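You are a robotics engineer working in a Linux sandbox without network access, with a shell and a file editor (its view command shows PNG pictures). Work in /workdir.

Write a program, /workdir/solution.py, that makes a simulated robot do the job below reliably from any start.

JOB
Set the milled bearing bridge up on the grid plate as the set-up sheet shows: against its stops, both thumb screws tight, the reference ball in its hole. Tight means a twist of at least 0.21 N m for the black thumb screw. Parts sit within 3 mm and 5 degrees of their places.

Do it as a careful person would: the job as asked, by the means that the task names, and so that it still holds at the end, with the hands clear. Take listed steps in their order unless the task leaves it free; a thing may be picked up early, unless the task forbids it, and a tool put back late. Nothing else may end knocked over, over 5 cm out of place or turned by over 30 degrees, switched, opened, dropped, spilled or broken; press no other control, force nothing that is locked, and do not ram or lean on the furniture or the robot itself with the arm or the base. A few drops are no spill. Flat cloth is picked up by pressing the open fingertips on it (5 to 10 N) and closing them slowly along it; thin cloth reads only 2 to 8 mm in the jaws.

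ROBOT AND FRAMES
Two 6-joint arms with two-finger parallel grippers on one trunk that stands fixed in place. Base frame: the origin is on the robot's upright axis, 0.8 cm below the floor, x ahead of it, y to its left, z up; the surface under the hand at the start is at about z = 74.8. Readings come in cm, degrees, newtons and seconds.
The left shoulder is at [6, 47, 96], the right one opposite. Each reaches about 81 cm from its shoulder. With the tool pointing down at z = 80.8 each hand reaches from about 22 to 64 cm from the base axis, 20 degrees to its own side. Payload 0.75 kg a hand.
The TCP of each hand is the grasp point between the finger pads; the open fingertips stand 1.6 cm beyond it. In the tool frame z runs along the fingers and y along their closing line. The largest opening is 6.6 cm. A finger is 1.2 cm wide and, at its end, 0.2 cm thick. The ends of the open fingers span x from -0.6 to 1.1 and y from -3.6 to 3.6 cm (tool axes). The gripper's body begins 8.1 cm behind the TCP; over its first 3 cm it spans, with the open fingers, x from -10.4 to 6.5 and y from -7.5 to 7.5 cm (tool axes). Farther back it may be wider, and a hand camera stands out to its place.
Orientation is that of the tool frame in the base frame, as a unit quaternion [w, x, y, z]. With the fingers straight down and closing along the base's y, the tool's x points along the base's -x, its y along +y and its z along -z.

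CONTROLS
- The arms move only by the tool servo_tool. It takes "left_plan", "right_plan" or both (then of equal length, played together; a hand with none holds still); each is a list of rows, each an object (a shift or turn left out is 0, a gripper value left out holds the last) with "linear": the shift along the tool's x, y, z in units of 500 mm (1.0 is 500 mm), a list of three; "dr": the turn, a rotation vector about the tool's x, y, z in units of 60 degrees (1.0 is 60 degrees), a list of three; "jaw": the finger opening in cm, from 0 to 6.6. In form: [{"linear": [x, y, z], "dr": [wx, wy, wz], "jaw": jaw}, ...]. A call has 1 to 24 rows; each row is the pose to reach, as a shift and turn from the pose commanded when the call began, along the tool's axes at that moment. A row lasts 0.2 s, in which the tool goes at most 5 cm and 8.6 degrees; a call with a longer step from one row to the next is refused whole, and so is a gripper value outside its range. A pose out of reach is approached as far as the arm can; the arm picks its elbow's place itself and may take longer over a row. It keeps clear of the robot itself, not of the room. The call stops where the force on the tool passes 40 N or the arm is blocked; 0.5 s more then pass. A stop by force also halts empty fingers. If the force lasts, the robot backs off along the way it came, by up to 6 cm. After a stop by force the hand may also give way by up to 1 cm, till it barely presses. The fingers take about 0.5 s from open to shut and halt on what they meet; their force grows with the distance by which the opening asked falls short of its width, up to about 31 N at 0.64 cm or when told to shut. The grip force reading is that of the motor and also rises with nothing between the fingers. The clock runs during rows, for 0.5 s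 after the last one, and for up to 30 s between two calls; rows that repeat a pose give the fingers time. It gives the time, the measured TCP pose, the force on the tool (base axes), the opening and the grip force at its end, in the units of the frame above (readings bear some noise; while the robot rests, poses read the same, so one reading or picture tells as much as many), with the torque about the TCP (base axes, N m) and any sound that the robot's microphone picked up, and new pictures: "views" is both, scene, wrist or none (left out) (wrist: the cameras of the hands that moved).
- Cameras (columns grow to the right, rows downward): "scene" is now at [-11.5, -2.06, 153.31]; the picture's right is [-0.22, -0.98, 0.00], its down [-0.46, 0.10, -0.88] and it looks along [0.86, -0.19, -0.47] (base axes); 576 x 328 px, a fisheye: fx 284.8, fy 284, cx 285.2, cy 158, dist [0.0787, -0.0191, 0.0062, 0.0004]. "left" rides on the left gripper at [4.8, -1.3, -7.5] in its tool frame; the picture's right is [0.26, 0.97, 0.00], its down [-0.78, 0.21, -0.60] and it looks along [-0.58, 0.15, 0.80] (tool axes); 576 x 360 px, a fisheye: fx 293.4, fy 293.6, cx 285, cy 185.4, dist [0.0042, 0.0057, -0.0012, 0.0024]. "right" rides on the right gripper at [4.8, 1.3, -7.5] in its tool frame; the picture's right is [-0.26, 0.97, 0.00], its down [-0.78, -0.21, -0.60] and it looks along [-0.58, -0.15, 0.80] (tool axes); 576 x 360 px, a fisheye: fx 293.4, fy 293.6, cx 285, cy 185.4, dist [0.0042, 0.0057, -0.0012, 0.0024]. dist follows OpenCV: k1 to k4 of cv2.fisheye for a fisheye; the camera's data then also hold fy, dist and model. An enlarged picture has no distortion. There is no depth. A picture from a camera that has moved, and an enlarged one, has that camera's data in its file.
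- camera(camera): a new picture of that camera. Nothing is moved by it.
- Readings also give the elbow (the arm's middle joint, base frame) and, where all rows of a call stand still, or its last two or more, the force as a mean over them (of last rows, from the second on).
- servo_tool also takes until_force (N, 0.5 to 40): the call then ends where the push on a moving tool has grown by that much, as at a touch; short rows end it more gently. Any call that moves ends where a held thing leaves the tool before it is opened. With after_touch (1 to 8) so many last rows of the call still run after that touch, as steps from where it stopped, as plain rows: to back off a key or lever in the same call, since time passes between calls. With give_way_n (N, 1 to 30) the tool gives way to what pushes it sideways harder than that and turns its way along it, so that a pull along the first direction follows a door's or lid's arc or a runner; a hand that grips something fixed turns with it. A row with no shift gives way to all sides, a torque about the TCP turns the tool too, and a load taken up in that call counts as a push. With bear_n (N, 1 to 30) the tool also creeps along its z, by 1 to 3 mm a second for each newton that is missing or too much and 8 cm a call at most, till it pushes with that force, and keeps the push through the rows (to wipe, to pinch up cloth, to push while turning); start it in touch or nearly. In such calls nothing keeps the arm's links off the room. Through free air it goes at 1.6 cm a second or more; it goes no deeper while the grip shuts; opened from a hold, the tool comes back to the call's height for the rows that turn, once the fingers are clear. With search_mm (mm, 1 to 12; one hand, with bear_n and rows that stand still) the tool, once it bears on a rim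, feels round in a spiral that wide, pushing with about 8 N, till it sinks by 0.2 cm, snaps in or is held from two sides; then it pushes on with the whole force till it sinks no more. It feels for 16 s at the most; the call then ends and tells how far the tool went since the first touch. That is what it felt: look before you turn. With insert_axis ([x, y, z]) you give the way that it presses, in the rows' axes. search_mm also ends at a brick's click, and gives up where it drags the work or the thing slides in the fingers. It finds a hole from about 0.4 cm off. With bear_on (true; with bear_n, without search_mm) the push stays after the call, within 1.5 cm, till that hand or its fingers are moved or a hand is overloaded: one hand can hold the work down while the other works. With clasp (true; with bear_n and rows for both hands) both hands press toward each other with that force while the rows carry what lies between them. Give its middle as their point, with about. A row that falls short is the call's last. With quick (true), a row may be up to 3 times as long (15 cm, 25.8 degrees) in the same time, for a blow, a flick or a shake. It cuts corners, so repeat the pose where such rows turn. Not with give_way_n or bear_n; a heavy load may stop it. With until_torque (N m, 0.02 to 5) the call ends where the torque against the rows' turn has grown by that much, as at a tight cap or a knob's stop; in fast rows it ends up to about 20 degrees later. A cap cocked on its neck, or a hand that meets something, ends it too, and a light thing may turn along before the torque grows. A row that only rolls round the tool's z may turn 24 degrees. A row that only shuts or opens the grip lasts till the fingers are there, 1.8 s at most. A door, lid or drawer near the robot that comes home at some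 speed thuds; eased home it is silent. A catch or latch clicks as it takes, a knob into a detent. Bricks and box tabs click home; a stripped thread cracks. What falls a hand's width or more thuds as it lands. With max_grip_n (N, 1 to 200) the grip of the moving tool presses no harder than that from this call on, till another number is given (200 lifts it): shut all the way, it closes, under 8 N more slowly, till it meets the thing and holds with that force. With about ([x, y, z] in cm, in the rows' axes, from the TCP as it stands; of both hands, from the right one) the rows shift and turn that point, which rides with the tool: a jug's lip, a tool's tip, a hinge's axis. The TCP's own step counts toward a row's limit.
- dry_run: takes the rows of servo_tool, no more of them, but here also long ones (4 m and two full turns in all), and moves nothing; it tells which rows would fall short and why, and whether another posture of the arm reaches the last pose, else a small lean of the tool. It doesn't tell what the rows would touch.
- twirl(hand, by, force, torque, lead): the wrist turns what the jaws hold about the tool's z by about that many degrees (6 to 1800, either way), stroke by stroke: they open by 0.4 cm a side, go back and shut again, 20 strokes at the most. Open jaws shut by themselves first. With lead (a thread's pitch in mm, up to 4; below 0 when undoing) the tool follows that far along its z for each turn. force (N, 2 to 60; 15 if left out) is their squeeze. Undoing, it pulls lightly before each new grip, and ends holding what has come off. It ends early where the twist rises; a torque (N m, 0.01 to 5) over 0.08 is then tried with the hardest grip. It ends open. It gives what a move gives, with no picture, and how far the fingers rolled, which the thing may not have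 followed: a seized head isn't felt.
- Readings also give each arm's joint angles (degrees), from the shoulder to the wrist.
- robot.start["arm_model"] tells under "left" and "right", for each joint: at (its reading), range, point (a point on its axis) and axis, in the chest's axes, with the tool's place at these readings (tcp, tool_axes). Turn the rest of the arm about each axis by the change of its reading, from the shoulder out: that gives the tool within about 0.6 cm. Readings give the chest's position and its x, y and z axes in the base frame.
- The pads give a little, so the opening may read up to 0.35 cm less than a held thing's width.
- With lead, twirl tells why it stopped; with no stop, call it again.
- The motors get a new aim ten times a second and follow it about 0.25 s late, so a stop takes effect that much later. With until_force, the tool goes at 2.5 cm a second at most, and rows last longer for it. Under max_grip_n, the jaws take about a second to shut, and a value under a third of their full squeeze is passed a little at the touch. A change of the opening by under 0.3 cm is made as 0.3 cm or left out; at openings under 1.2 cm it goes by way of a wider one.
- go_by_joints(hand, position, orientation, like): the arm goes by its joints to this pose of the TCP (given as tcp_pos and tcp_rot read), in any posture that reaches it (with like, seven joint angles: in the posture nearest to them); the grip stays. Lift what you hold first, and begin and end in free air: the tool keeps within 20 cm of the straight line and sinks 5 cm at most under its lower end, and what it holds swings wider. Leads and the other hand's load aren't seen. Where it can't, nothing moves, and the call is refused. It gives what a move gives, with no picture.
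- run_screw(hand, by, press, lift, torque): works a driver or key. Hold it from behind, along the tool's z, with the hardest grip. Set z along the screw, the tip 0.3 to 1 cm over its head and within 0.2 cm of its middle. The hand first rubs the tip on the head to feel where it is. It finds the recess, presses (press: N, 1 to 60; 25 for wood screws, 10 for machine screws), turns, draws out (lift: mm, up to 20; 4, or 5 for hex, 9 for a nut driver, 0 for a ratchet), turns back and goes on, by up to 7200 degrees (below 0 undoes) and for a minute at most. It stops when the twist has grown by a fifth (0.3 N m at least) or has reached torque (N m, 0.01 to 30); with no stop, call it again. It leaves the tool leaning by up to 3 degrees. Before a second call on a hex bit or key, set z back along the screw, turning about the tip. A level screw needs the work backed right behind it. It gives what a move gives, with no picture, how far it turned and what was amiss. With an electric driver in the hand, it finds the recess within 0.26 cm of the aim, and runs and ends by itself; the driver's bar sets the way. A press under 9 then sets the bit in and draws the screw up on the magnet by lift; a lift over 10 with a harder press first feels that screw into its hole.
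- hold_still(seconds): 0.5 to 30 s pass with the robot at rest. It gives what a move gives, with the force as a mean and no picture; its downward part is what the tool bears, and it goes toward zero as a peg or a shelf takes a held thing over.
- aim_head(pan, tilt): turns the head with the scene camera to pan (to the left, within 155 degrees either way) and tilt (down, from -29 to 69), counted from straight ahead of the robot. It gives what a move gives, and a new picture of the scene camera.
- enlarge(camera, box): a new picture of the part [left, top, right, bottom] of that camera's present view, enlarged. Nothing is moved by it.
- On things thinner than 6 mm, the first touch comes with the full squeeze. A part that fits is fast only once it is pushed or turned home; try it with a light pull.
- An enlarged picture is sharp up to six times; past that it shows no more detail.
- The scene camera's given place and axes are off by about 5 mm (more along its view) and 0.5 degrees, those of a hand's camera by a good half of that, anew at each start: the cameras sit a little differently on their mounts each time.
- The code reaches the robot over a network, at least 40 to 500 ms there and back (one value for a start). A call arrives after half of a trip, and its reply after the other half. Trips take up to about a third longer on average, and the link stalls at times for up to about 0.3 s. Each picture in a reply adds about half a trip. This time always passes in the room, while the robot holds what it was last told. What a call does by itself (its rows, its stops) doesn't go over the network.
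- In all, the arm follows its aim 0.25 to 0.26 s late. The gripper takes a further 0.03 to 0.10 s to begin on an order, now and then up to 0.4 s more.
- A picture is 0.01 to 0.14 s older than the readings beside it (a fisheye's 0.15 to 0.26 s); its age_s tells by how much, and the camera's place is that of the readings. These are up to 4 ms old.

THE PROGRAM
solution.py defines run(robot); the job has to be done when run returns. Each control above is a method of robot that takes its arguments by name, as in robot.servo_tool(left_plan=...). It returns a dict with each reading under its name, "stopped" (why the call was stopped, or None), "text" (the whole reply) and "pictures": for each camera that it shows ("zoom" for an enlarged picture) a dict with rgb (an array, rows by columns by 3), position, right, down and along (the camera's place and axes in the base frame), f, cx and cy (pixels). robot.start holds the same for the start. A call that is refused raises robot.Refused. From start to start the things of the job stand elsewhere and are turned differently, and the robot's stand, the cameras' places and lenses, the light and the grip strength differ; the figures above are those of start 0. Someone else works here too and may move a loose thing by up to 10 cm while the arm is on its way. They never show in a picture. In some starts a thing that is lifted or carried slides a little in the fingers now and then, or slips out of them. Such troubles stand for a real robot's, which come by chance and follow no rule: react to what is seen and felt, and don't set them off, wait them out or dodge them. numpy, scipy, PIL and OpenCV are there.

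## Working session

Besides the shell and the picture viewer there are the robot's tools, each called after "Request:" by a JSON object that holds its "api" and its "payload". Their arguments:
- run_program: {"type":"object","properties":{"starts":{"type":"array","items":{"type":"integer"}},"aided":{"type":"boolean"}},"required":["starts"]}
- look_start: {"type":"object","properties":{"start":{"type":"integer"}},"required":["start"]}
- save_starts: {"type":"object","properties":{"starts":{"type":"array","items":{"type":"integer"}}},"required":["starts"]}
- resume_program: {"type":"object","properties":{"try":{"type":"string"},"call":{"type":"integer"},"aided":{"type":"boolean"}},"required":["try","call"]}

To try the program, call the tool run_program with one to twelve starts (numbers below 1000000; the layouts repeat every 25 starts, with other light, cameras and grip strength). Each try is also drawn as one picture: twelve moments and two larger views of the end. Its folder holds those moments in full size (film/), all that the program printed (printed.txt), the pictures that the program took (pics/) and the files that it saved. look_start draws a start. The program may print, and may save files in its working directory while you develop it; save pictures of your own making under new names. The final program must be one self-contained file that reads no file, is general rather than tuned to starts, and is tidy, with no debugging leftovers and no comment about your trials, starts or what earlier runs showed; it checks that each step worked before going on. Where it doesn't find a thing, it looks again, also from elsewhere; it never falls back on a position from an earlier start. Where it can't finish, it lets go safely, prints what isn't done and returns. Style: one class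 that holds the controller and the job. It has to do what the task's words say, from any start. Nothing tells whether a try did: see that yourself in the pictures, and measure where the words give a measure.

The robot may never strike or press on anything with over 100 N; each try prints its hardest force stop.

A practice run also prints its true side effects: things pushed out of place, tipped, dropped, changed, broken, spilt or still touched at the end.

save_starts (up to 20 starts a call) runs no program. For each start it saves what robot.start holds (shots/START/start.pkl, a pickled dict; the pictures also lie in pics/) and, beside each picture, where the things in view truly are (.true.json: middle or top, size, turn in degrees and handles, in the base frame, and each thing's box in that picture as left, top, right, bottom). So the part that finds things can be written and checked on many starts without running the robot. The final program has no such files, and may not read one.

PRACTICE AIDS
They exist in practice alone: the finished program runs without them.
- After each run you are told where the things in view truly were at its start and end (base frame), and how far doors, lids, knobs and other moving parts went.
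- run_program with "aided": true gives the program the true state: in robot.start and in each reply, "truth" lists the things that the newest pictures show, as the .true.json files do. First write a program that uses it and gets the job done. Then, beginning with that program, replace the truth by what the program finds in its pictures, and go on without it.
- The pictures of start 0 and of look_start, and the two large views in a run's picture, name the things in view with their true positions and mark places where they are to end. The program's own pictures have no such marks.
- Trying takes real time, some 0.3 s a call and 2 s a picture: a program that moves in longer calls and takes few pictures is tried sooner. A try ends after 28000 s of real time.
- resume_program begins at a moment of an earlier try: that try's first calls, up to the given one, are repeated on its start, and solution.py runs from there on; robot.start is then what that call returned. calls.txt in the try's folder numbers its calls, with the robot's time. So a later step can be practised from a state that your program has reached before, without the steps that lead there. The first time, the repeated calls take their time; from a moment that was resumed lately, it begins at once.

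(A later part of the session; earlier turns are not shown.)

```bash
cd /workdir && tail -n +150 runs/048_start219/trace.txt | cut -c1-220
```

```text
   fit[30] spot clamp pose [-10.4   -6.06   0.02] d [ 0.16 -0.09 -0.08] [ 1.   2.4 -0.1] merit 0.84
#244 TAKE clamp left tilt 38 width 2.0 cost 1.1 [-10.4  -6.1   0.    0.7   2.6 -15.1]
   fit[31] spot clamp pose [-10.52  -5.97   0.05] d [-0.09  0.09 -0.02] [0.3 1.2 0.2] merit 0.78
  #251 settle [ 0.04 -0.11 -0.16] turn [0.2 0.2 0.3] q [-37.  56.  53. -33.  60.  82.] gap 3.38 F [ -9. -12.  -1.]
  #252 sink [-0.06 -0.08 -0.25] gap 3.38 F [13. 16. -5.]
  #253 jaws 0 [0.   0.02 0.03] gap 1.94 F [8. 8. 0.]
#254 PUT clamp [-10.5   0.    0.    0.    0.    0. ]
   grid (10, 0.07) shift [ 0.08 -0.03  0.07]
   fit[32] hand clamp pose [-10.47  -0.11   2.47] d [ 0.03 -0.08  0.02] [ 0.9 -1.6 -0.5] merit 0.87
  #260 settle [0.07 0.25 0.37] [ 0.21 -0.01  0.01] [ 0.05 -0.05 -0.07] turn [ 0.4 -0.  -0.2] q [-34.  65.  37. -31.  59.  67.] gap 1.94 F [-6. -8. -2.]
  #261 dip 0.90 [-0.07 -0.02 -0.46] tip [-10.44   0.04   0.02] gap 1.94 F [-1. -3.  0.]
  #262 dip 0.77 [0.09 0.   0.09] tip [-10.36   0.05   0.11] gap 1.94 F [-4. -4.  1.]
  #264 settle [0.13 0.05 0.02] [0.06 0.01 0.24] turn [ 0.1 -0.1  0.2] q [-34.  65.  39. -32.  58.  68.] gap 1.94 F [ 1. -0. -3.]
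  #265 dip 0.63 [ 0.05 -0.16 -0.23] tip [-10.55  -0.15  -0.06] gap 1.94 F [-12. -15.  -0.]
  #266 dip 0.70 [ 0.01  0.04 -0.52] tip [-10.53  -0.08  -0.58] gap 1.94 F [ 5.  7. -2.]
  #267 sink [0.07 0.11 0.13] gap 1.94 F [ 4.  7. -1.]
  #268 jaws 3.4 [-0.05  0.01 -0.04] gap 3.42 F [-3. -4. -1.]
   fit[33] spot clamp pose [-10.48  -0.01   0.05] d [ 0.02 -0.    0.05] [ 0.6 -0.   0.5] merit 0.81
CHECKPOINT 7 call 270 t 667.8
#270 TAKE clamp right tilt 18 width 6.3 cost 1.7 [21.5  5.7 -0.3  0.   0.  -0.2]
   fit[34] spot clamp pose [21.23  5.78 -0.06] d [-0.24  0.05  0.22] [0.8 0.3 0.4] merit 0.85
  #277 settle [ 0.01 -0.   -0.19] turn [-0.   0.1  0. ] q [19. 51. 59. -7. 54. 21.] gap 6.57 F [-0.  3. -0.]
  #278 sink [ 0.05 -0.05  0.01] gap 6.57 F [ 0. -2. -1.]
  #279 jaws 0 [-0.05  0.03  0.01] gap 6.19 F [0. 1. 0.]
#280 PUT clamp [10.5 -6.   0.   0.   0.  90. ]
   grid (12, 0.21) shift [-0.05 -0.02 -0.  ]
   fit[35] hand clamp pose [10.53 -6.3   2.31] d [ 0.03 -0.05 -0.04] [-0.1  0.2 -0.1] merit 0.83
  #286 settle [-0.13  0.18 -0.16] [ 0.04 -0.08  0.05] turn [0.1 0.1 0.1] q [ 27.  50.  60.  16.  66. -70.] gap 6.19 F [  4. -11.  -2.]
  #287 dip 0.95 [-0.04  0.03 -0.32] tip [10.3  -5.78  0.04] gap 6.19 F [0. 1. 2.]
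  #288 dip 0.94 [ 0.01  0.03 -0.02] tip [10.3  -5.77  0.03] gap 6.19 F [-0.  3.  6.]
  #289 settle [-0.09 -0.02 -0.01] turn [ 0.1 -0.  -0.1] q [ 27.  49.  61.  16.  66. -71.] gap 6.19 F [ 2. -6. -3.]
  #290 dip 1.01 [-0.05 -0.13 -0.6 ] tip [10.51 -6.1  -0.17] gap 6.19 F [  4. -12.  -0.]
  #291 dip 0.72 [ 0.08  0.02 -0.4 ] tip [10.61 -6.07 -0.57] gap 6.19 F [ 3. -7. -1.]
  #292 sink [-0.03  0.03  0.05] gap 6.19 F [ 0. -2. -4.]
  #293 jaws 6.6 [ 0.1  -0.07 -0.  ] gap 6.61 F [ 1. -2. -2.]
   fit[36] spot clamp pose [10.53 -6.05  0.13] d [ 0.06 -0.    0.05] [-1.8  0.6 -0.3] merit 0.81
#295 TAKE clamp right tilt 18 width 2.0 cost 0.7 [10.5 -6.1  0.1 -1.   1.9 89.7]
   fit[37] spot clamp pose [10.44 -6.01  0.04] d [-0.12  0.03 -0.07] [ 0.4 -0.4  0.4] merit 0.78
  #299 settle [ 0.18  0.01 -0.05] turn [-0.1  0.  -0. ] q [ 36.  42.  74. -13.  51.  42.] gap 3.38 F [ 2. -2. -2.]
  #300 sink [ 0.04 -0.01 -0.07] gap 3.38 F [-2.  6. -3.]
  #301 jaws 0 [-0.06 -0.04  0.02] gap 1.98 F [-3.  4.  0.]
#302 PUT clamp [ 10.5   0.    0.    0.    0.  180. ]
   grid (12, 0.27) shift [-0.01 -0.06 -0.02]
   fit[38] hand clamp pose [10.46  0.    2.74] d [0.06 0.04 0.03] [-1.   0.5 -0.5] merit 0.79
  #307 settle [ 0.09 -0.05 -0.36] turn [ 0.  -0.1  0. ] q [ 27.  61.  39.  15.  75. -68.] gap 1.98 F [  6. -16.  -1.]
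  #308 dip 1.24 [ 0.13 -0.28 -1.85] tip [10.56 -0.1  -1.08] gap 1.98 F [-7. 16. -0.]
  #309 sink [-0.01  0.02  0.1 ] gap 1.94 F [-9. 24.  0.]
  #310 jaws 3.4 [ 0.01 -0.02 -0.03] gap 3.34 F [-3.  7. -1.]
   fit[39] spot clamp pose [10.45 -0.02  0.02] d [-0.05 -0.02  0.03] [ 0.2  0.1 -0.3] merit 0.85
CHECKPOINT 8 call 312 t 766.2
#312 TAKE screw right tilt 38 width 2.8 cost 1.1 [35.1  5.7  3.4  0.   0.  -0.2]
   fit[40] spot screw pose [34.91  5.7   3.42] d [-0.15  0.03  0.03] [-0.  -0.1  0.1] merit 0.75
  #315 settle [ 0.08  0.11 -0.  ] turn [ 0.3 -0.   0.3] q [  0.  41.  81.  39.  33. -61.] gap 4.14 F [ 1.  5. -1.]
  #316 sink [ 0.07 -0.09 -0.11] gap 4.14 F [-1. -6. -2.]
  #317 jaws 0 [-0.01  0.01  0.  ] gap 2.66 F [-0. -6.  0.]
#318 PUT screw [-7.5  0.   4.2  0.   0.   0. ]
   grid None shift [0. 0. 0.]
   fit[41] hand screw pose [-4.51 -3.64 10.78] d [ 0.12 -0.16 -0.13] [-0.8 -0.2 -0. ] merit 0.38
   fit[42] hand screw pose [-4.5  -3.67  9.38] d [ 0.16 -0.22 -1.53] [-2.5 -1.3 -0.6] merit 0.81
   fit[43] hand clamp pose [-10.47  -0.1    0.08] d [ 0.02 -0.11  0.01] [ 0.2  0.4 -0.2] merit 0.76
  #325 settle [0.11 0.12 0.19] [-0.01  0.02 -0.02] turn [ 0.2  0.3 -0. ] q [44. 54. 47. -2. 41.  3.] gap 2.62 F [  7. -10.  -4.]
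  #326 dip 0.79 [ 0.07 -0.06 -1.03] tip [-7.38 -0.22  3.64] gap 2.62 F [-0.  1. -1.]
  #327 sink [ 0.1  -0.09 -0.14] gap 2.62 F [-1.  1. -3.]
  #329 sink [-0.02 -0.02  0.06] gap 2.66 F [-11.  13.  -1.]
  #330 jaws 4.2 [-0.02  0.02  0.19] gap 4.14 F [ 11. -13.   0.]
   fit[44] spot screw pose [-7.56 -0.03  4.62] d [-0.04 -0.03 -0.08] [-0.1 -1.  -0.1] merit 0.69
#332 TURN left [77.89  7.89] tilt 38
   fit[45] spot screw pose [-7.55  0.04  4.56] d [ 0.    0.04 -0.06] [-1.2  0.5 -0.2] merit 0.74
  #340 settle [ 0.03 -0.05 -0.28] turn [-0.1  0.1  0.1] q [-50.  60.  41.  32.  54. -51.] gap 4.22 F [-13. -10.  -1.]
  #341 sink [-0.05  0.02  0.04] gap 4.22 F [ 9.  6. -2.]
    #343 stroke 0.22 False turned -69 [ 0.05 -0.28  0.16] 25.7 [(-150.0, 78.5)]
    #346 stroke 0.22 False turned -70 [ 0.02 -0.34  0.09] 25.9 [(138.0, 78.5)]
    #349 stroke 0.22 False turned -70 [-0.15 -0.32  0.2 ] 25.8 [(67.0, 78.4)]
    #352 stroke 0.22 False turned -70 [ 0.03 -0.34  0.13] 26.3 [(-4.0, 78.4)]
    #355 stroke 0.22 False turned -70 [ 0.04 -0.3   0.09] 25.9 [(-77.0, 78.4)]
    #358 stroke 0.22 False turned -70 [-0.04 -0.25  0.14] 26.2 [(-149.0, 78.4)]
    #361 stroke 0.22 False turned -70 [ 0.05 -0.31  0.11] 25.9 [(140.0, 78.3)]
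    #364 stroke 0.22 False turned -70 [ 0.13 -0.36  0.1 ] 26.3 [(68.0, 78.3)]
    #367 stroke 0.22 False turned -70 [ 0.22 -0.29  0.08] 26.3 [(-1.0, 78.3)]
    #370 stroke 0.22 False turned -70 [ 0.02 -0.32  0.08] 26.2 [(-72.0, 78.3)]
    #373 stroke 0.22 False turned -69 [ 0.01 -0.27  0.14] 26.3 [(-142.0, 78.2)]
    #376 stroke 0.22 False turned -70 [ 0.   -0.37  0.15] 26.0 [(147.0, 78.2)]
    #379 stroke 0.22 False turned -70 [ 0.08 -0.28  0.1 ] 26.2 [(74.0, 78.2)]
    #382 stroke 0.22 False turned -70 [ 0.04 -0.39  0.12] 25.8 [(2.0, 78.2)]
    #385 stroke 0.22 False turned -70 [-0.02 -0.31  0.19] 26.0 [(-68.0, 78.1)]
    #388 stroke 0.22 False turned -70 [ 0.1  -0.35  0.1 ] 25.7 [(-141.0, 78.1)]
    #391 stroke 0.22 False turned -70 [-0.04 -0.3   0.07] 26.2 [(147.0, 78.1)]
    #394 stroke 0.22 False turned -70 [ 0.09 -0.37  0.09] 25.9 [(73.0, 78.1)]
    #397 stroke 0.22 False turned -70 [ 0.1  -0.44  0.06] 26.4 [(1.0, 78.0)]
    #400 stroke 0.22 False turned -70 [ 0.03 -0.34  0.22] 26.2 [(-69.0, 78.0)]
   !!#403 servo_tool stopped in row 4 (left hand): the torque grew by the amount asked; the []
    #403 stroke 0.22 True turned -21 [-0.29 -0.17 -0.12] 26.2 [(-83.0, 78.0)]
  #404 jaws 4.2 [-0.02 -0.01 -0.01] gap 4.14 F [-5. -3.  0.]
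    #408 stroke 0.44 False turned -70 [ 0.01 -0.38  0.27] 25.7 [(-91.0, 78.0)]
    #411 stroke 0.44 False turned -69 [ 0.02 -0.32  0.32] 26.2 [(-95.0, 78.0)]
    #414 stroke 0.22 False turned -7 [0.33 0.02 0.3 ] 26.1 [(-95.0, 78.0)]
    #415 stroke 0.22 False turned -7 [ 0.26 -0.06  0.37] 26.3 [(-96.0, 78.0)]
    #418 stroke 0.44 False turned -69 [ 0.03 -0.32  0.27] 26.2 [(-99.0, 78.0)]
    #421 stroke 0.44 False turned -70 [ 0.04 -0.28  0.32] 25.3 [(-102.0, 78.0)]
    #424 stroke 0.22 False turned -7 [0.2  0.01 0.18] 26.0 [(-102.0, 78.0)]
    #425 stroke 0.22 False turned -7 [0.33 0.   0.29] 26.6 [(-102.0, 78.0)]
    #426 stroke 0.22 False turned -7 [0.38 0.07 0.42] 26.0 [(-103.0, 78.0)]
  #427 jaws 4.2 [-0.01 -0.08 -0.1 ] gap 4.14 F [20. 15. -7.]
   fit[46] spot screw pose [-7.52 -0.02  4.11] d [-0.03 -0.05 -0.09] [-1.4  0.8 -0.1] merit 0.76
CHECKPOINT 9 call 429 t 1057.7
#429 TAKE screw right tilt 18 width 2.8 cost 0.7 [35.1  0.3  3.4  0.   0.  -0.1]
   fit[47] spot screw pose [34.9   0.41  3.34] d [-0.17  0.14 -0.05] [-0.5 -0.1 -0.6] merit 0.66
   fit[48] spot screw pose [34.89  0.42  3.33] d [-0.18  0.15 -0.06] [-0.5  0.1 -0.7] merit 0.66
   fit[49] spot screw pose [34.89  0.42  3.33] d [-0.01 -0.   -0.01] [-0.3  0.2 -0.4] merit 0.67
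  #437 settle [ 0.47 -0.18 -0.31] [ 0.24 -0.04 -0.15] turn [-0.3  0.8 -0.1] q [ 7. 37. 82.  0. 45. -5.] gap 4.14 F [ 0.  7. -1.]
  #438 sink [0.25 0.14 0.37] gap 4.14 F [ 0.  2. -2.]
  #439 jaws 0 [-0.39  0.07  0.04] gap 2.66 F [-2. -1.  0.]
#440 PUT screw [7.5 0.  4.2 0.  0.  0. ]
   grid (6, 0.02) shift [ 0.04  0.03 -0.08]
   fit[50] hand screw pose [ 9.94 -3.58 11.13] d [ 0.07 -0.01  0.16] [-0.6 -0.1  0.1] merit 0.77
   fit[51] hand clamp pose [10.39  0.02  0.04] d [-0.05  0.1   0.03] [ 0.4  0.3 -1.6] merit 0.70
  #449 settle [ 0.6   0.11 -0.05] [ 0.29 -0.06 -0.32] [0.21 0.13 0.34] [ 0.02 -0.14  0.17] [ 0.03 -0.05 -0.08] turn [-0.4  0.6  0.1] q [34. 49. 52. -4. 62.  4.] gap 2.66 F [-6. 10. -0.]
  #450 dip 0.95 [-0.02 -0.14 -0.97] tip [7.4  0.02 3.78] gap 2.66 F [ 4. -5. -2.]
  #451 sink [ 0.1   0.2  -0.06] gap 2.66 F [-6. 11. -1.]
  #453 sink [0.1  0.27 0.55] gap 2.66 F [ 1. -2.  0.]
  #454 jaws 4.2 [0.08 0.12 0.04] gap 4.14 F [-3.  4.  0.]
   fit[52] spot screw pose [7.22 0.21 4.75] d [-0.21  0.13  0.05] [-3.7 -3.5  0.3] merit 0.48
   fit[53] spot screw pose [7.24 0.38 4.59] d [-0.09  0.34 -0.1 ] [-2.  -7.7  0.2] merit 0.61
   fit[54] spot screw pose [7.28 0.39 4.58] d [ 0.06  0.02 -0.01] [ 0.4 -1.2 -0. ] merit 0.67
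#456 TAKE screw right tilt 30 width 2.8 cost 0.8 [ 7.3  0.4  4.6 -1.6 -8.9  0.1]
   fit[55] spot screw pose [7.23 0.28 4.65] d [-0.05 -0.06  0.07] [ 1.9 -0.   1.2] merit 0.74
  #460 settle [0.41 0.22 0.1 ] [ 0.24  0.   -0.18] turn [-0.4  0.7 -0.1] q [34. 46. 64. -5. 46. -8.] gap 4.14 F [ 4. -7. -2.]
  #461 sink [ 0.34  0.21 -0.03] gap 4.14 F [-3.  5. -2.]
  #462 jaws 0 [-0.01  0.   -0.  ] gap 2.7 F [-2.  6. -0.]
#464 PUT screw [7.5 0.  4.2 0.  0.  0. ]
   grid (4, 0.03) shift [0. 0. 0.]
   fit[56] hand screw pose [ 9.98 -3.65 10.31] d [ 0.02  0.1  -0.29] [3.4 1.7 0.2] merit 0.29
   fit[57] hand screw pose [10.4  -3.59 10.35] d [ 0.29  0.24 -0.23] [7.5 8.5 3. ] merit 0.56
   fit[58] hand screw pose [10.5  -3.73 10.43] d [ 0.1  -0.24  0.07] [-4.5  0.1  0.2] merit 0.79
   fit[59] hand clamp pose [10.33 -0.09  0.2 ] d [-0.11  0.36  0.23] [  0.5   0.6 -12. ] merit 0.76
  #471 settle [0.53 0.07 0.02] [ 0.28 -0.06 -0.22] [0.04 0.05 0.04] turn [-0.1  0.7  0.1] q [ 37.  48.  55. -13.  57.  11.] gap 2.74 F [  6. -10.  -3.]
  #472 dip 0.84 [ 0.04 -0.07 -0.89] tip [7.51 0.44 3.91] gap 2.74 F [ 5. -9. -4.]
  #473 sink [0.17 0.1  0.14] gap 2.74 F [ 5. -9. -3.]
  #475 sink [0.08 0.19 0.25] gap 2.7 F [  6. -11.  -2.]
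  #476 jaws 4.2 [0.14 0.1  0.08] gap 4.22 F [ 5. -9. -1.]
   fit[60] spot screw pose [7.43 0.28 5.03] d [-0.11  0.26  0.33] [-0.8  1.7 -0.2] merit 0.32
   fit[61] spot screw pose [7.34 0.98 4.43] d [-0.18  0.82 -0.26] [-7.   1.2 -2.1] merit 0.54
   fit[62] spot screw pose [7.35 0.94 4.44] d [ 0.03 -0.16  0.02] [-5.2 -1.  -0.8] merit 0.59
#478 TAKE screw right tilt 30 width 2.8 cost 0.8 [  7.4   0.9   4.4 -12.1   0.1  -3. ]
   fit[63] spot screw pose [7.73 0.92 4.5 ] d [ 0.33 -0.02  0.06] [ 0.   2.1 -1.3] merit 0.58
   fit[64] spot screw pose [7.64 0.82 4.64] d [ 0.11 -0.13  0.22] [-1.2  6.5 -7.4] merit 0.67
   fit[65] spot screw pose [7.64 0.81 4.65] d [ 0.   -0.01  0.  ] [-0.3 -0.1 -0.3] merit 0.66
  #482 settle [ 0.26 -0.28 -0.44] [ 0.29 -0.01  0.13] turn [-0.4  0.6  0.3] q [30. 49. 58.  9. 53.  7.] gap 4.22 F [-1.  2. -1.]
  #483 sink [0.26 0.15 0.06] gap 4.22 F [ 1. -4. -2.]
  #484 jaws 0 [-0.09  0.03  0.01] gap 2.66 F [-7. 15. -0.]
#486 PUT screw [7.5 0.  4.2 0.  0.  0. ]
   grid None shift [0. 0. 0.]
   fit[66] hand screw pose [ 9.99 -3.46 10.67] d [0.1  0.36 0.15] [ 4.6 -1.3  0.2] merit 0.35
   fit[67] hand screw pose [10.18 -3.34 10.67] d [0.24 0.44 0.15] [3.1 1.2 1.6] merit 0.83
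   fit[68] hand clamp pose [10.72  0.32  0.03] d [0.25 0.03 0.04] [-0.   0.4  7.5] merit 0.14
   fit[69] hand clamp pose [10.75  0.31 -0.28] d [ 0.28 -0.21 -0.32] [ 3.4 -0.6 10.9] merit 0.11
   fit[70] hand clamp pose [10.69  0.42 -0.01] d [-0.02  0.06 -0.03] [-0.2  0.1  1.4] merit 0.10
  #494 settle [ 0.58 -0.08 -0.  ] [ 0.13 -0.06 -0.35] [0.16 0.25 0.09] [0.11 0.06 0.18] turn [-0.1  1.  -0. ] q [34. 42. 67. -5. 45.  6.] gap 2.66 F [ 4. -7. -2.]
  #495 dip 0.71 [ 0.04 -0.07 -0.74] tip [ 7.61 -0.01  3.68] gap 2.66 F [-1.  1. -2.]
  #496 sink [ 0.38 -0.   -0.  ] gap 2.66 F [ 3. -5. -4.]
  #498 sink [0.34 0.18 0.12] gap 2.66 F [ 3. -5. -1.]
  #499 jaws 4.2 [0.   0.01 0.  ] gap 4.14 F [ 2. -5. -1.]
   fit[71] spot screw pose [7.52 0.04 4.76] d [0.01 0.01 0.06] [-1.3  0.6  0.1] merit 0.17
   fit[72] spot screw pose [8.2  0.42 4.72] d [0.76 0.38 0.02] [-1.8 -2.7 -0.4] merit 0.68
   fit[73] spot screw pose [8.16 0.5  4.68] d [-0.06  0.14 -0.04] [2.6 0.9 0.5] merit 0.73
#501 TAKE screw right tilt 18 width 2.8 cost 0.7 [ 8.2  0.5  4.7  0.8 -1.7  0.1]
   fit[74] spot screw pose [8.19 0.56 4.62] d [ 0.02  0.05 -0.06] [-0.7  0.6  0.1] merit 0.66
   fit[75] spot screw pose [8.23 0.54 4.65] d [ 0.1   0.03 -0.03] [-0.  -1.3 -3.9] merit 0.64
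   fit[76] spot screw pose [8.2  0.54 4.62] d [ 0.02 -0.05  0.  ] [-1.1 -0.5  1. ] merit 0.67
  #505 settle [ 0.49 -0.19 -0.5 ] [0.09 0.07 0.12] turn [-0.4  0.5 -0.1] q [33. 51. 54. -3. 59.  3.] gap 4.14 F [  5. -10.  -2.]
  #506 sink [0.35 0.27 0.24] gap 4.14 F [-5.  8. -1.]
  #507 jaws 0 [-0.07  0.02 -0.06] gap 2.66 F [-1.  0. -0.]
#508 PUT screw [7.5 0.  4.2 0.  0.  0. ]
   grid (7, 0.07) shift [ 0.06 -0.   -0.02]
   fit[77] hand screw pose [10.08 -3.61 10.61] d [ 0.22  0.19 -0.01] [ 0.7 -2.2  0.1] merit 0.37
   fit[78] hand screw pose [10.27 -3.59 10.66] d [0.35 0.19 0.03] [0.3 0.8 0.8] merit 0.74
   fit[79] hand clamp pose [10.55  0.16  0.09] d [ 0.07 -0.06  0.09] [-2.9 -0.1  7.7] merit 0.31
   fit[80] hand clamp pose [10.53  0.12  0.1 ] d [ 0.05 -0.14  0.12] [-3.4  0.2  9.2] merit 0.32
   fit[81] hand clamp pose [10.52  0.16  0.02] d [-0.02 -0.04 -0.05] [-0.7  0.3  1.5] merit 0.32
  #516 settle [0.45 0.   0.03] [ 0.33 -0.08 -0.06] [0.32 0.16 0.31] [-0.02 -0.08 -0.36] turn [-0.3  0.8 -0.1] q [35. 50. 49. -5. 65.  5.] gap 2.66 F [ 3. -5. -1.]
  #517 dip 1.21 [ 0.17 -0.26 -1.74] tip [ 7.6  -0.21  3.22] gap 2.66 F [-8. 13.  0.]
  #518 sink [ 0.3   0.03 -0.09] gap 2.66 F [ 1. -2. -2.]
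  #520 sink [0.14 0.32 0.4 ] gap 2.66 F [-5.  9.  0.]
  #521 jaws 4.2 [ 0.07 -0.11 -0.05] gap 4.14 F [-1.  2. -0.]
   fit[82] spot screw pose [ 7.43 -0.08  4.61] d [-0.05 -0.09 -0.09] [-0.7 -0.8  0.3] merit 0.18
< truncated lines 186-281 >
....2  3.7] merit 0.46
   fit[173] find screw pose [ 3.04 -5.97  4.84] d [-0.19  0.33  0.24] [-2.4 -7.1  6.7] merit 0.28
   fit[174] find screw pose [ 3.81 -3.45  1.33] d [-0.25 -0.06 -0.11] [-3.5 -9.4  9. ] merit 0.46
   fit[175] find screw pose [ 1.83 -2.93  1.45] d [-0.04  0.1   0.07] [-1.1 -6.5  7.5] merit 0.19
   fit[176] find screw pose [ 8.95 -3.73  4.22] d [-0.27  0.43  0.32] [9.  4.9 1.9] merit 0.37
   fit[177] find screw pose [ 0.33 -4.44  1.29] d [ 0.13 -0.05 -0.04] [-0.5  4.4  3.4] merit 0.37
   fit[178] find screw pose [ 3.9  -4.43  1.25] d [ 0.06 -0.02 -0.01] [-0.1 -1.2  0.8] merit 0.35
   fit[179] find screw pose [11.2   5.41 -0.79] d [-0.06  0.07  0.03] [ 0.7 -0.8  6.8] merit 0.26
   fit[180] find screw pose [ 3.8  -6.78  3.44] d [0.09 0.01 0.06] [ 9.3  4.1 -0.2] merit 0.41
   fit[181] find screw pose [-7.63 -3.67  7.64] d [ 0.05 -0.22 -0.25] [-3.9  1.6 -0.5] merit 0.54
   fit[182] find screw pose [-6.39 -5.81  4.4 ] d [ 0.06 -0.04 -0.02] [-0.4 -0.9 -1.4] merit 0.38
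   fit[183] find screw pose [-6.01 -2.94  1.11] d [ 0.16 -0.08 -0.06] [-0.5 -2.9 -2.6] merit 0.41
   fit[184] find screw pose [-7.19  2.81  1.23] d [0. 0. 0.] [0. 0. 0.] merit 0.00
   fit[185] find screw pose [-8.79 -3.13  1.24] d [0.1  0.06 0.04] [ 0.6  1.6 -4.2] merit 0.32
   fit[186] find screw pose [ 2.65 -5.3   4.69] d [-0.22  0.34  0.14] [-3.6  4.1 -7.2] merit 0.49
   fit[187] find screw pose [ 0.51 -4.36  1.22] d [-0.06 -0.16 -0.04] [-0.6  0.7 -1.3] merit 0.53
   fit[188] find screw pose [17.79  2.14 -0.82] d [0. 0. 0.] [0. 0. 0.] merit 0.00
   fit[189] find screw pose [17.73  1.32  1.33] d [0.09 0.12 0.05] [2.3 0.3 0.3] merit 0.65
   fit[190] find screw pose [ 0.19 -7.8   1.29] d [-0.05  0.19  0.05] [-1.1 -0.9  6.6] merit 0.05
  #602 found right screw 5s [ 17.7   1.3   1.3 -66.2  55.1  83.2]
   fit[191] confirm screw pose [17.89  1.35  1.43] d [0.17 0.04 0.09] [0.2 0.1 0.7] merit 0.02
   fit[192] confirm screw pose [13.72  2.67  1.7 ] d [-3.73  1.42  0.47] [-3.9 -4.  12.7] merit 0.19
   fit[193] confirm screw pose [13.54  2.72  1.48] d [-0.27  0.01 -0.18] [-2.1  0.7 -4.6] merit 0.32
   fit[194] find screw pose [-1.95  2.29  1.23] d [0. 0. 0.] [0. 0. 0.] merit 0.00
   fit[195] find screw pose [ 1.27 -0.23  5.35] d [0. 0. 0.] [0. 0. 0.] merit 0.00
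   fit[196] find screw pose [ 6.51 -4.31  4.45] d [0.15 0.09 0.1 ] [ 2.4 -3.4 -2.5] merit 0.27
   fit[197] find screw pose [ 2.41 -5.52  1.36] d [-0.24 -0.17  0.12] [-2.  -1.2 11. ] merit 0.38
   fit[198] find screw pose [21.67  3.8   4.  ] d [0. 0. 0.] [0. 0. 0.] merit 0.00
   fit[199] find screw pose [-6.86 -5.45  3.97] d [ 0.11 -0.01  0.03] [ 7.2 -1.3 -1.9] merit 0.43
   fit[200] find screw pose [-2.52 -4.96  4.1 ] d [-0.33  0.07 -0.24] [0.3 4.2 1.9] merit 0.50
   fit[201] find screw pose [-5.37 -5.25  4.52] d [-0.12  0.01  0.02] [-0.6 -2.9 -1.7] merit 0.42
   fit[202] find screw pose [-3.7  -3.35  1.32] d [-0.11  0.15 -0.03] [-1.9 -4.9  6.1] merit 0.35
   fit[203] find screw pose [-9.92 -3.49  3.91] d [-0.28  0.05 -0.09] [-4.5 -6.1 -3.2] merit 0.43
   fit[204] find screw pose [-7.62 -2.07  1.23] d [ 0.29  0.25 -0.02] [0.4 0.8 4. ] merit 0.48
   fit[205] find screw pose [ 7.16 -0.89  1.34] d [-0.03  0.14  0.17] [-0.6  2.9 -2.2] merit 0.36
   fit[206] find screw pose [-10.73   6.35   1.23] d [0. 0. 0.] [0. 0. 0.] merit 0.00
   fit[207] find screw pose [ 7.26 -4.99  4.4 ] d [-0.18 -0.09  0.01] [-0.6  1.9 -0.5] merit 0.33
   fit[208] find screw pose [ 9.59 -4.36  3.8 ] d [ 0.12 -0.3  -0.48] [-4.2  5.4 -0.1] merit 0.22
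   fit[209] find screw pose [14.41  0.18  1.12] d [ 0.23  0.05 -0.09] [-1.2  1.2 -6.9] merit 0.66
   fit[210] find screw pose [19.23  2.8   1.23] d [0. 0. 0.] [0. 0. 0.] merit 0.00
   fit[211] find screw pose [ 7.8  -0.66  1.36] d [-0.03 -0.21 -0.06] [ 6.4 -5.8 -5.5] merit 0.42
   fit[212] find screw pose [18.17 -1.01  4.51] d [-0.08 -0.    0.04] [ 1.3 -0.6  0.4] merit 0.44
   fit[213] find screw pose [18.83 -0.42  4.43] d [0. 0. 0.] [0. 0. 0.] merit 0.00
  #618 found right screw 4s [ 14.4   0.2   1.1 -57.   65.8  68.8]
   fit[214] confirm screw pose [13.46  0.33  1.49] d [-0.59  0.16  0.41] [-1.5 -2.  16.5] merit 0.19
   fit[215] confirm screw pose [12.81 -0.42  1.23] d [-1.22 -0.52 -0.13] [11.3 -6.  16.7] merit 0.25
   fit[216] confirm screw pose [12.93 -0.65  1.35] d [ 0.25 -0.22  0.18] [-2.3 -2.4  5.8] merit 0.25
   fit[217] find screw pose [-6.83 -2.84  1.29] d [ 0.08 -0.02  0.03] [1.2 1.2 6.8] merit 0.41
   fit[218] find screw pose [-8.28 -6.02  4.78] d [-0.05  0.23  0.33] [1.4 1.1 7.5] merit 0.55
   fit[219] find screw pose [-3.46  8.5  -0.77] d [0.03 0.01 0.03] [-0.5  0.8 -1. ] merit 0.28
   fit[220] find screw pose [-7.72 -5.01  3.84] d [-0.13 -0.49 -0.4 ] [-3.3 -8.  -0.8] merit 0.45
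   fit[221] find screw pose [12.17  7.27 -0.82] d [0. 0. 0.] [0. 0. 0.] merit 0.00
   fit[222] find screw pose [13.52  2.45  1.04] d [ 0.2  -0.03 -0.12] [-2.9  1.  -4.5] merit 0.51
   fit[223] find screw pose [10.33  4.28  1.48] d [0.41 0.36 0.3 ] [ 2.2 -1.5 -6.1] merit 0.52
   fit[224] find screw pose [74.94 -5.84 -0.55] d [ 0.08 -0.06  0.18] [ 4.  -0.9  1.2] merit 0.24
   fit[225] find screw pose [15.34 -3.51  3.94] d [0.45 0.25 0.03] [-4.1 11.2  4.1] merit 0.48
   fit[226] find screw pose [14.81 -5.03  1.58] d [0.48 0.54 0.37] [1.  1.2 4.6] merit 0.33
   fit[227] find screw pose [-14.02   5.92   2.24] d [0.04 0.08 0.09] [ 3.1 -0.8 -0.3] merit 0.42
   fit[228] find screw pose [-13.53   5.97  -0.92] d [ 0.01 -0.15 -0.09] [-0.   0.9 -2.5] merit 0.35
   fit[229] find screw pose [-17.44   3.21   4.31] d [-0.16  0.08 -0.08] [-1.3  2.  -2.2] merit 0.35
   fit[230] find screw pose [-18.35   2.46   4.66] d [-0.06 -0.   -0.04] [ 0.3 -0.6 -0. ] merit 0.33
   fit[231] find screw pose [-19.75  -1.01   1.23] d [0. 0. 0.] [0. 0. 0.] merit 0.00
   fit[232] find screw pose [-10.32  -5.19   4.51] d [-0.15 -0.05  0.11] [ 1.1 -1.4  6.2] merit 0.61
   fit[233] find screw pose [-13.33 -20.86  -0.82] d [0. 0. 0.] [0. 0. 0.] merit 0.00
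   fit[234] find screw pose [ -8.16 -39.54  -0.8 ] d [-0.19 -0.09 -0.11] [-0.2 -5.5  2.7] merit 0.09
   fit[235] find screw pose [-6.76 -7.26  4.22] d [-0.13 -0.07 -0.27] [-2.  -1.9  1.8] merit 0.39
   fit[236] find screw pose [-4.2  -5.66  4.27] d [-0.1  -0.23 -0.31] [-5.2 -4.6 -0.1] merit 0.35
  #637 found left screw 4s [ -10.3   -5.2    4.5  113.8    7.4 -134.1]
   fit[237] confirm screw pose [-10.47  -5.12   5.62] d [-0.18 -0.2   0.97] [ -2.7   6.  -12. ] merit 0.29
   fit[238] confirm screw pose [-9.01 -4.99  4.75] d [1.26 0.09 0.03] [-2.1 10.  -4.5] merit 0.24
   fit[239] confirm screw pose [-10.4   -4.99   6.01] d [0.03 0.07 0.29] [-0.2  5.1 -2.7] merit 0.27
   fit[240] find screw pose [-7.64 -3.82  7.77] d [ 0.01 -0.09 -0.12] [-4.5  1.5 -0.2] merit 0.52
   fit[241] find screw pose [-7.39  2.84  1.23] d [0. 0. 0.] [0. 0. 0.] merit 0.00
   fit[242] find screw pose [-7.45 -5.18  4.71] d [0.11 0.51 0.48] [ 1.1 -9.5  1.3] merit 0.47
   fit[243] find screw pose [ 7.92 -3.99  7.74] d [-0.01 -0.08 -0.15] [-1.4  3.  -2. ] merit 0.38
   fit[244] find screw pose [-9.13 -4.82  4.49] d [-0.09  0.14  0.19] [-0.5  6.   2.5] merit 0.29
   fit[245] find screw pose [-11.06  -2.45   1.48] d [-0.02  0.19  0.16] [-0.8 -4.  -3.2] merit 0.28
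   fit[246] find screw pose [ 0.13 -3.17  1.13] d [-0.   -0.01 -0.  ] [ 0.1 -4.8  5.3] merit 0.50
   fit[247] find screw pose [-1.35 -6.62  4.04] d [ 0.05 -0.31 -0.26] [ 0.3 -6.2  7.3] merit 0.55
   fit[248] find screw pose [ 3.2  -6.4   4.49] d [-0.25 -0.06 -0.11] [-2.4 -7.7  5.9] merit 0.36
   fit[249] find screw pose [ 3.85 -3.51  1.28] d [-0.23 -0.08 -0.12] [-2.7 -7.6  7.6] merit 0.41
   fit[250] find screw pose [-1.65 -7.82  4.78] d [-0.35  0.26  0.15] [-2.1  8.6 -2.9] merit 0.58
  #646 found scene screw 1s [  -1.6   -7.8    4.8  100.3    5.3 -141.7]
   fit[251] confirm screw pose [-1.59 -7.29  5.54] d [0.02 0.38 0.67] [-3.1  4.3 -6.5] merit 0.24
   fit[252] confirm screw pose [-1.55 -7.32  5.63] d [0.05 0.33 0.73] [-4.3  5.7 -6.2] merit 0.26
   fit[253] confirm screw pose [-1.79 -6.71  5.21] d [-0.15  0.64 -0.17] [ -0.3 -11.9   1.3] merit 0.26
   fit[254] find screw pose [11.28  5.43 -0.8 ] d [0.03 0.08 0.08] [-0.3 -3.2  6.2] merit 0.19
   fit[255] find screw pose [ 3.93 -3.38  1.31] d [-0.05  0.05  0.05] [-0.3 -1.   1.5] merit 0.26
   fit[256] find screw pose [ 0.18 -4.36  1.21] d [ 0.   -0.05 -0.04] [-0.1  0.7 -0.3] merit 0.36
   fit[257] find screw pose [10.62  1.72  1.06] d [-0.3   0.09  0.  ] [8.1 0.  6. ] merit 0.45
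   fit[258] find screw pose [ 8.83 -3.9   3.51] d [-0.05  0.1   0.12] [ 7.8 -0.7 -0.6] merit 0.47
   fit[259] find screw pose [-7.65 -3.84  7.79] d [ 0.06 -0.1  -0.11] [-4.7  1.5  0.4] merit 0.55
   fit[260] find screw pose [-7.19  2.81  1.23] d [0. 0. 0.] [0. 0. 0.] merit 0.00
   fit[261] find screw pose [-5.98 -2.92  1.09] d [ 0.2  -0.08 -0.07] [-0.5 -3.7 -3.1] merit 0.43
   fit[262] find screw pose [-6.09 -5.76  4.21] d [0.38 0.05 0.01] [ -0.1 -10.4   0.2] merit 0.44
   fit[263] find screw pose [-7.05  1.27  0.96] d [-0.05 -0.22 -0.2 ] [ 0.8 -3.4  7. ] merit 0.19
   fit[264] find screw pose [17.96  2.04 -0.82] d [0. 0. 0.] [0. 0. 0.] merit 0.00
   fit[265] find screw pose [17.81  1.3   1.28] d [-0.04  0.17  0.02] [ 1.   0.4 -1.5] merit 0.62
   fit[266] find screw pose [-8.94  4.39  1.4 ] d [-0.02  0.04  0.05] [-3.1  4.7 -7. ] merit 0.23
   fit[267] find screw pose [ 2.53 -5.21  4.58] d [-0.37 -0.11  0.11] [-0.4  1.7  0.6] merit 0.39
   fit[268] find screw pose [ 0.43 -7.64  1.27] d [-0.04  0.22  0.03] [ 0.2  0.  -0.9] merit 0.17
  #662 found right screw 5s [ 17.8   1.3   1.3 -65.9  57.1  81.4]
   fit[269] confirm screw pose [17.82  1.31  1.12] d [ 0.04  0.02 -0.14] [-0.6  0.1  1.3] merit 0.02
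   fit[270] confirm screw pose [13.69  2.65  0.85] d [-3.92  1.37 -0.07] [-16.3  -2.9   8.9] merit 0.35
   fit[271] confirm screw pose [13.61  2.89  0.6 ] d [-0.09  0.24 -0.27] [ 0.9  0.8 -0.4] merit 0.37
   fit[272] find screw pose [17.81 -0.42  3.91] d [-0.07 -0.1  -0.06] [-2.6 -2.7  1.1] merit 0.08
   fit[273] find screw pose [-0.11  1.24  4.43] d [0. 0. 0.] [0. 0. 0.] merit 0.00
   fit[274] find screw pose [-2.1   2.1   1.23] d [0. 0. 0.] [0. 0. 0.] merit 0.00
   fit[275] find screw pose [ 2.53 -5.58  1.32] d [-0.06  0.12  0.04] [-0.4 -2.2  5.6] merit 0.23
   fit[276] find screw pose [ 1.17 -6.36  4.55] d [-0.35  0.05  0.15] [-1.2 -1.6 -4.9] merit 0.30
   fit[277] find screw pose [-4.72 -5.08  3.87] d [-0.23  0.26 -0.1 ] [ 2.3 -7.1 -2.7] merit 0.50
   fit[278] find screw pose [-9.98 -3.72  3.43] d [-0.13  0.17  0.03] [-1.  -2.9 -0.5] merit 0.46
   fit[279] find screw pose [-3.75 -3.63  1.41] d [0.05 0.12 0.12] [-0.5 -2.7 -0.3] merit 0.42
   fit[280] find screw pose [-5.45 -5.38  4.77] d [ 0.19 -0.22  0.31] [ 0.4 -1.3 -2. ] merit 0.45
   fit[281] find screw pose [-7.86 -5.18  3.89] d [-0.06  0.29 -0.14] [-3.7  2.3  2.1] merit 0.38
   fit[282] find screw pose [12.47 -8.89 -0.72] d [-0.76 -0.02  0.03] [ 2.  -3.  -9.5] merit 0.20
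   fit[283] find screw pose [ 7.62 -4.96  4.24] d [-0.   -0.13  0.01] [-0.7  9.2 -9.4] merit 0.44
   fit[284] find screw pose [ 7.31 -0.6   1.18] d [-0.04 -0.01 -0.04] [ 0.2  0.6 -0.9] merit 0.48
   fit[285] find screw pose [14.53  2.69 -0.74] d [0.05 0.13 0.14] [-2.5  0.2  1.2] merit 0.17
   fit[286] find screw pose [-7.45 -2.11  1.34] d [0.08 0.23 0.17] [ 1.4 -2.4  0. ] merit 0.43
   fit[287] find screw pose [14.48  0.2   1.2 ] d [ 0.12  0.   -0.03] [ 0.1 -0.4  1.8] merit 0.70
   fit[288] find screw pose [ 5.72 -2.68  1.28] d [-0.02  0.09  0.05] [-0.5  0.   1.8] merit 0.38
   fit[289] find screw pose [12.88  0.29  4.47] d [ 0.04  0.05 -0.01] [ 1.4 -1.1  1. ] merit 0.45
   fit[290] find screw pose [ 8.06 -0.84  1.29] d [-0.13 -0.38  0.  ] [  3.5  -0.7 -11.4] merit 0.36
   fit[291] find screw pose [13.1   0.79 -0.84] d [0.1  0.08 0.03] [-2.5  0.7 -4.7] merit 0.62
  #678 found right screw 4s [ 14.5   0.2   1.2 -56.1  64.2  67.3] [ 13.1   0.8  -0.8 -59.7  65.6  69.7]
   fit[292] confirm screw pose [13.37 -0.02  1.64] d [-0.78 -0.22  0.43] [ 0.2 -2.9 14.5] merit 0.25
   fit[293] confirm screw pose [13.    0.22  0.57] d [-1.14  0.06 -0.78] [ 6.7 -3.4 15.2] merit 0.25
   fit[294] confirm screw pose [12.92  0.37  0.08] d [-0.44  0.38 -1.46] [-5.   0.8  1. ] merit 0.31
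   fit[295] confirm screw pose [12.54  0.63 -0.41] d [-0.45 -0.17  0.45] [-0.8 -0.7  4.9] merit 0.15
   fit[296] confirm screw pose [12.34  0.53 -0.01] d [-0.42 -0.25  0.87] [-1.9 -4.  14.6] merit 0.27
   fit[297] confirm screw pose [12.65 -0.21  0.81] d [ 0.3  -0.74  0.79] [ 1.   1.2 -0.4] merit 0.25
   fit[298] find screw pose [-7.03 -1.83  1.2 ] d [0.08 0.1  0.07] [-0.2 -5.   8.5] merit 0.48
   fit[299] find screw pose [-7.99 -5.04  4.27] d [ 0.19 -0.01  0.03] [ 0.2 -8.8  9.7] merit 0.50
   fit[300] find screw pose [  5.86 -24.7   -0.82] d [0. 0. 0.] [0. 0. 0.] merit 0.00
   fit[301] find screw pose [-5.89 -3.08  1.26] d [-0.06 -0.11 -0.08] [-0.8  5.   0.6] merit 0.53
   fit[302] find screw pose [  5.1  -40.33  -0.9 ] d [ 0.07  0.07 -0.  ] [-0.8  3.8  4.3] merit 0.54
   fit[303] find screw pose [11.96 -0.05  4.8 ] d [-0.06  0.24  0.41] [ 1.  -1.8  1.7] merit 0.54
   fit[304] find screw pose [13.33 -0.35  1.09] d [-0.42 -0.25 -0.05] [-4.4 -1.6  3.4] merit 0.31
   fit[305] find screw pose [15.09 -3.67  3.56] d [ 0.23 -0.14 -0.32] [ 3.4 10.8  1. ] merit 0.47
   fit[306] find screw pose [13.7  -4.44  1.25] d [ 0.01 -0.   -0.01] [-1.  -0.4 -1.5] merit 0.35
   fit[307] find screw pose [12.83  2.6  -0.61] d [0.29 0.34 0.23] [-1.2  0.3 -3.8] merit 0.33
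   fit[308] find screw pose [-12.44   7.18   0.17] d [ 0.09 -0.    0.07] [ 2.3 -1.5 -0.4] merit 0.53
   fit[309] find screw pose [-13.47   5.93  -1.  ] d [-0.06 -0.16 -0.15] [-1.   1.4 -1.4] merit 0.44
   fit[310] find screw pose [-19.62  -1.14   1.23] d [0. 0. 0.] [0. 0. 0.] merit 0.00
   fit[311] find screw pose [-11.54   7.84  -0.91] d [-0.06 -0.02 -0.06] [ 0.4 -1.6 -2.7] merit 0.56
   fit[312] find screw pose [-20.88  -2.43   4.57] d [ 0.39 -0.31  0.27] [-4.8 -3.5  3.3] merit 0.04
   fit[313] find screw pose [-10.02  -5.1    4.53] d [ 0.29 -0.16  0.24] [-0.2 -6.6 -0.6] merit 0.59
   fit[314] find screw pose [-5.67 -1.31  1.25] d [-0.08  0.12  0.02] [ 0.4 -0.3  1.2] merit 0.39
   fit[315] find screw pose [ -7.05 -39.63  -0.84] d [0.17 0.19 0.01] [ 0.4  1.6 -0.5] merit 0.65
   fit[316] find screw pose [ 0.56 -8.75  0.87] d [ 0.04 -0.53 -0.33] [1.1 1.2 2. ] merit 0.24
   fit[317] find screw pose [-11.27 -39.64  -0.71] d [ 0.01 -0.02  0.03] [  3.9  -3.8 -19.8] merit 0.16
  #699 found left screw 4s [ -10.    -5.1    4.5 -122.5    0.8  131.4] [ -7.  -39.6  -0.8   0.7  80.9  -0.1]
   fit[318] confirm screw pose [-10.5   -5.25   6.  ] d [-0.51 -0.22  1.32] [ 0.   7.1 -3.4] merit 0.28
   fit[319] confirm screw pose [-8.8  -4.62  4.78] d [1.17 0.6  0.04] [2.  9.8 5.5] merit 0.29
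   fit[320] confirm screw pose [-10.49  -5.17   5.73] d [-0.01  0.05 -0.36] [-1.3  4.2 -1.3] merit 0.26
{'go_by_joints': [66, 87.1], 'aim_head': [1, 1.4], 'enlarge': [112, 117.2], 'servo_tool': [463, 920.1], 'camera': [59, 51.9]} cpu 238
```

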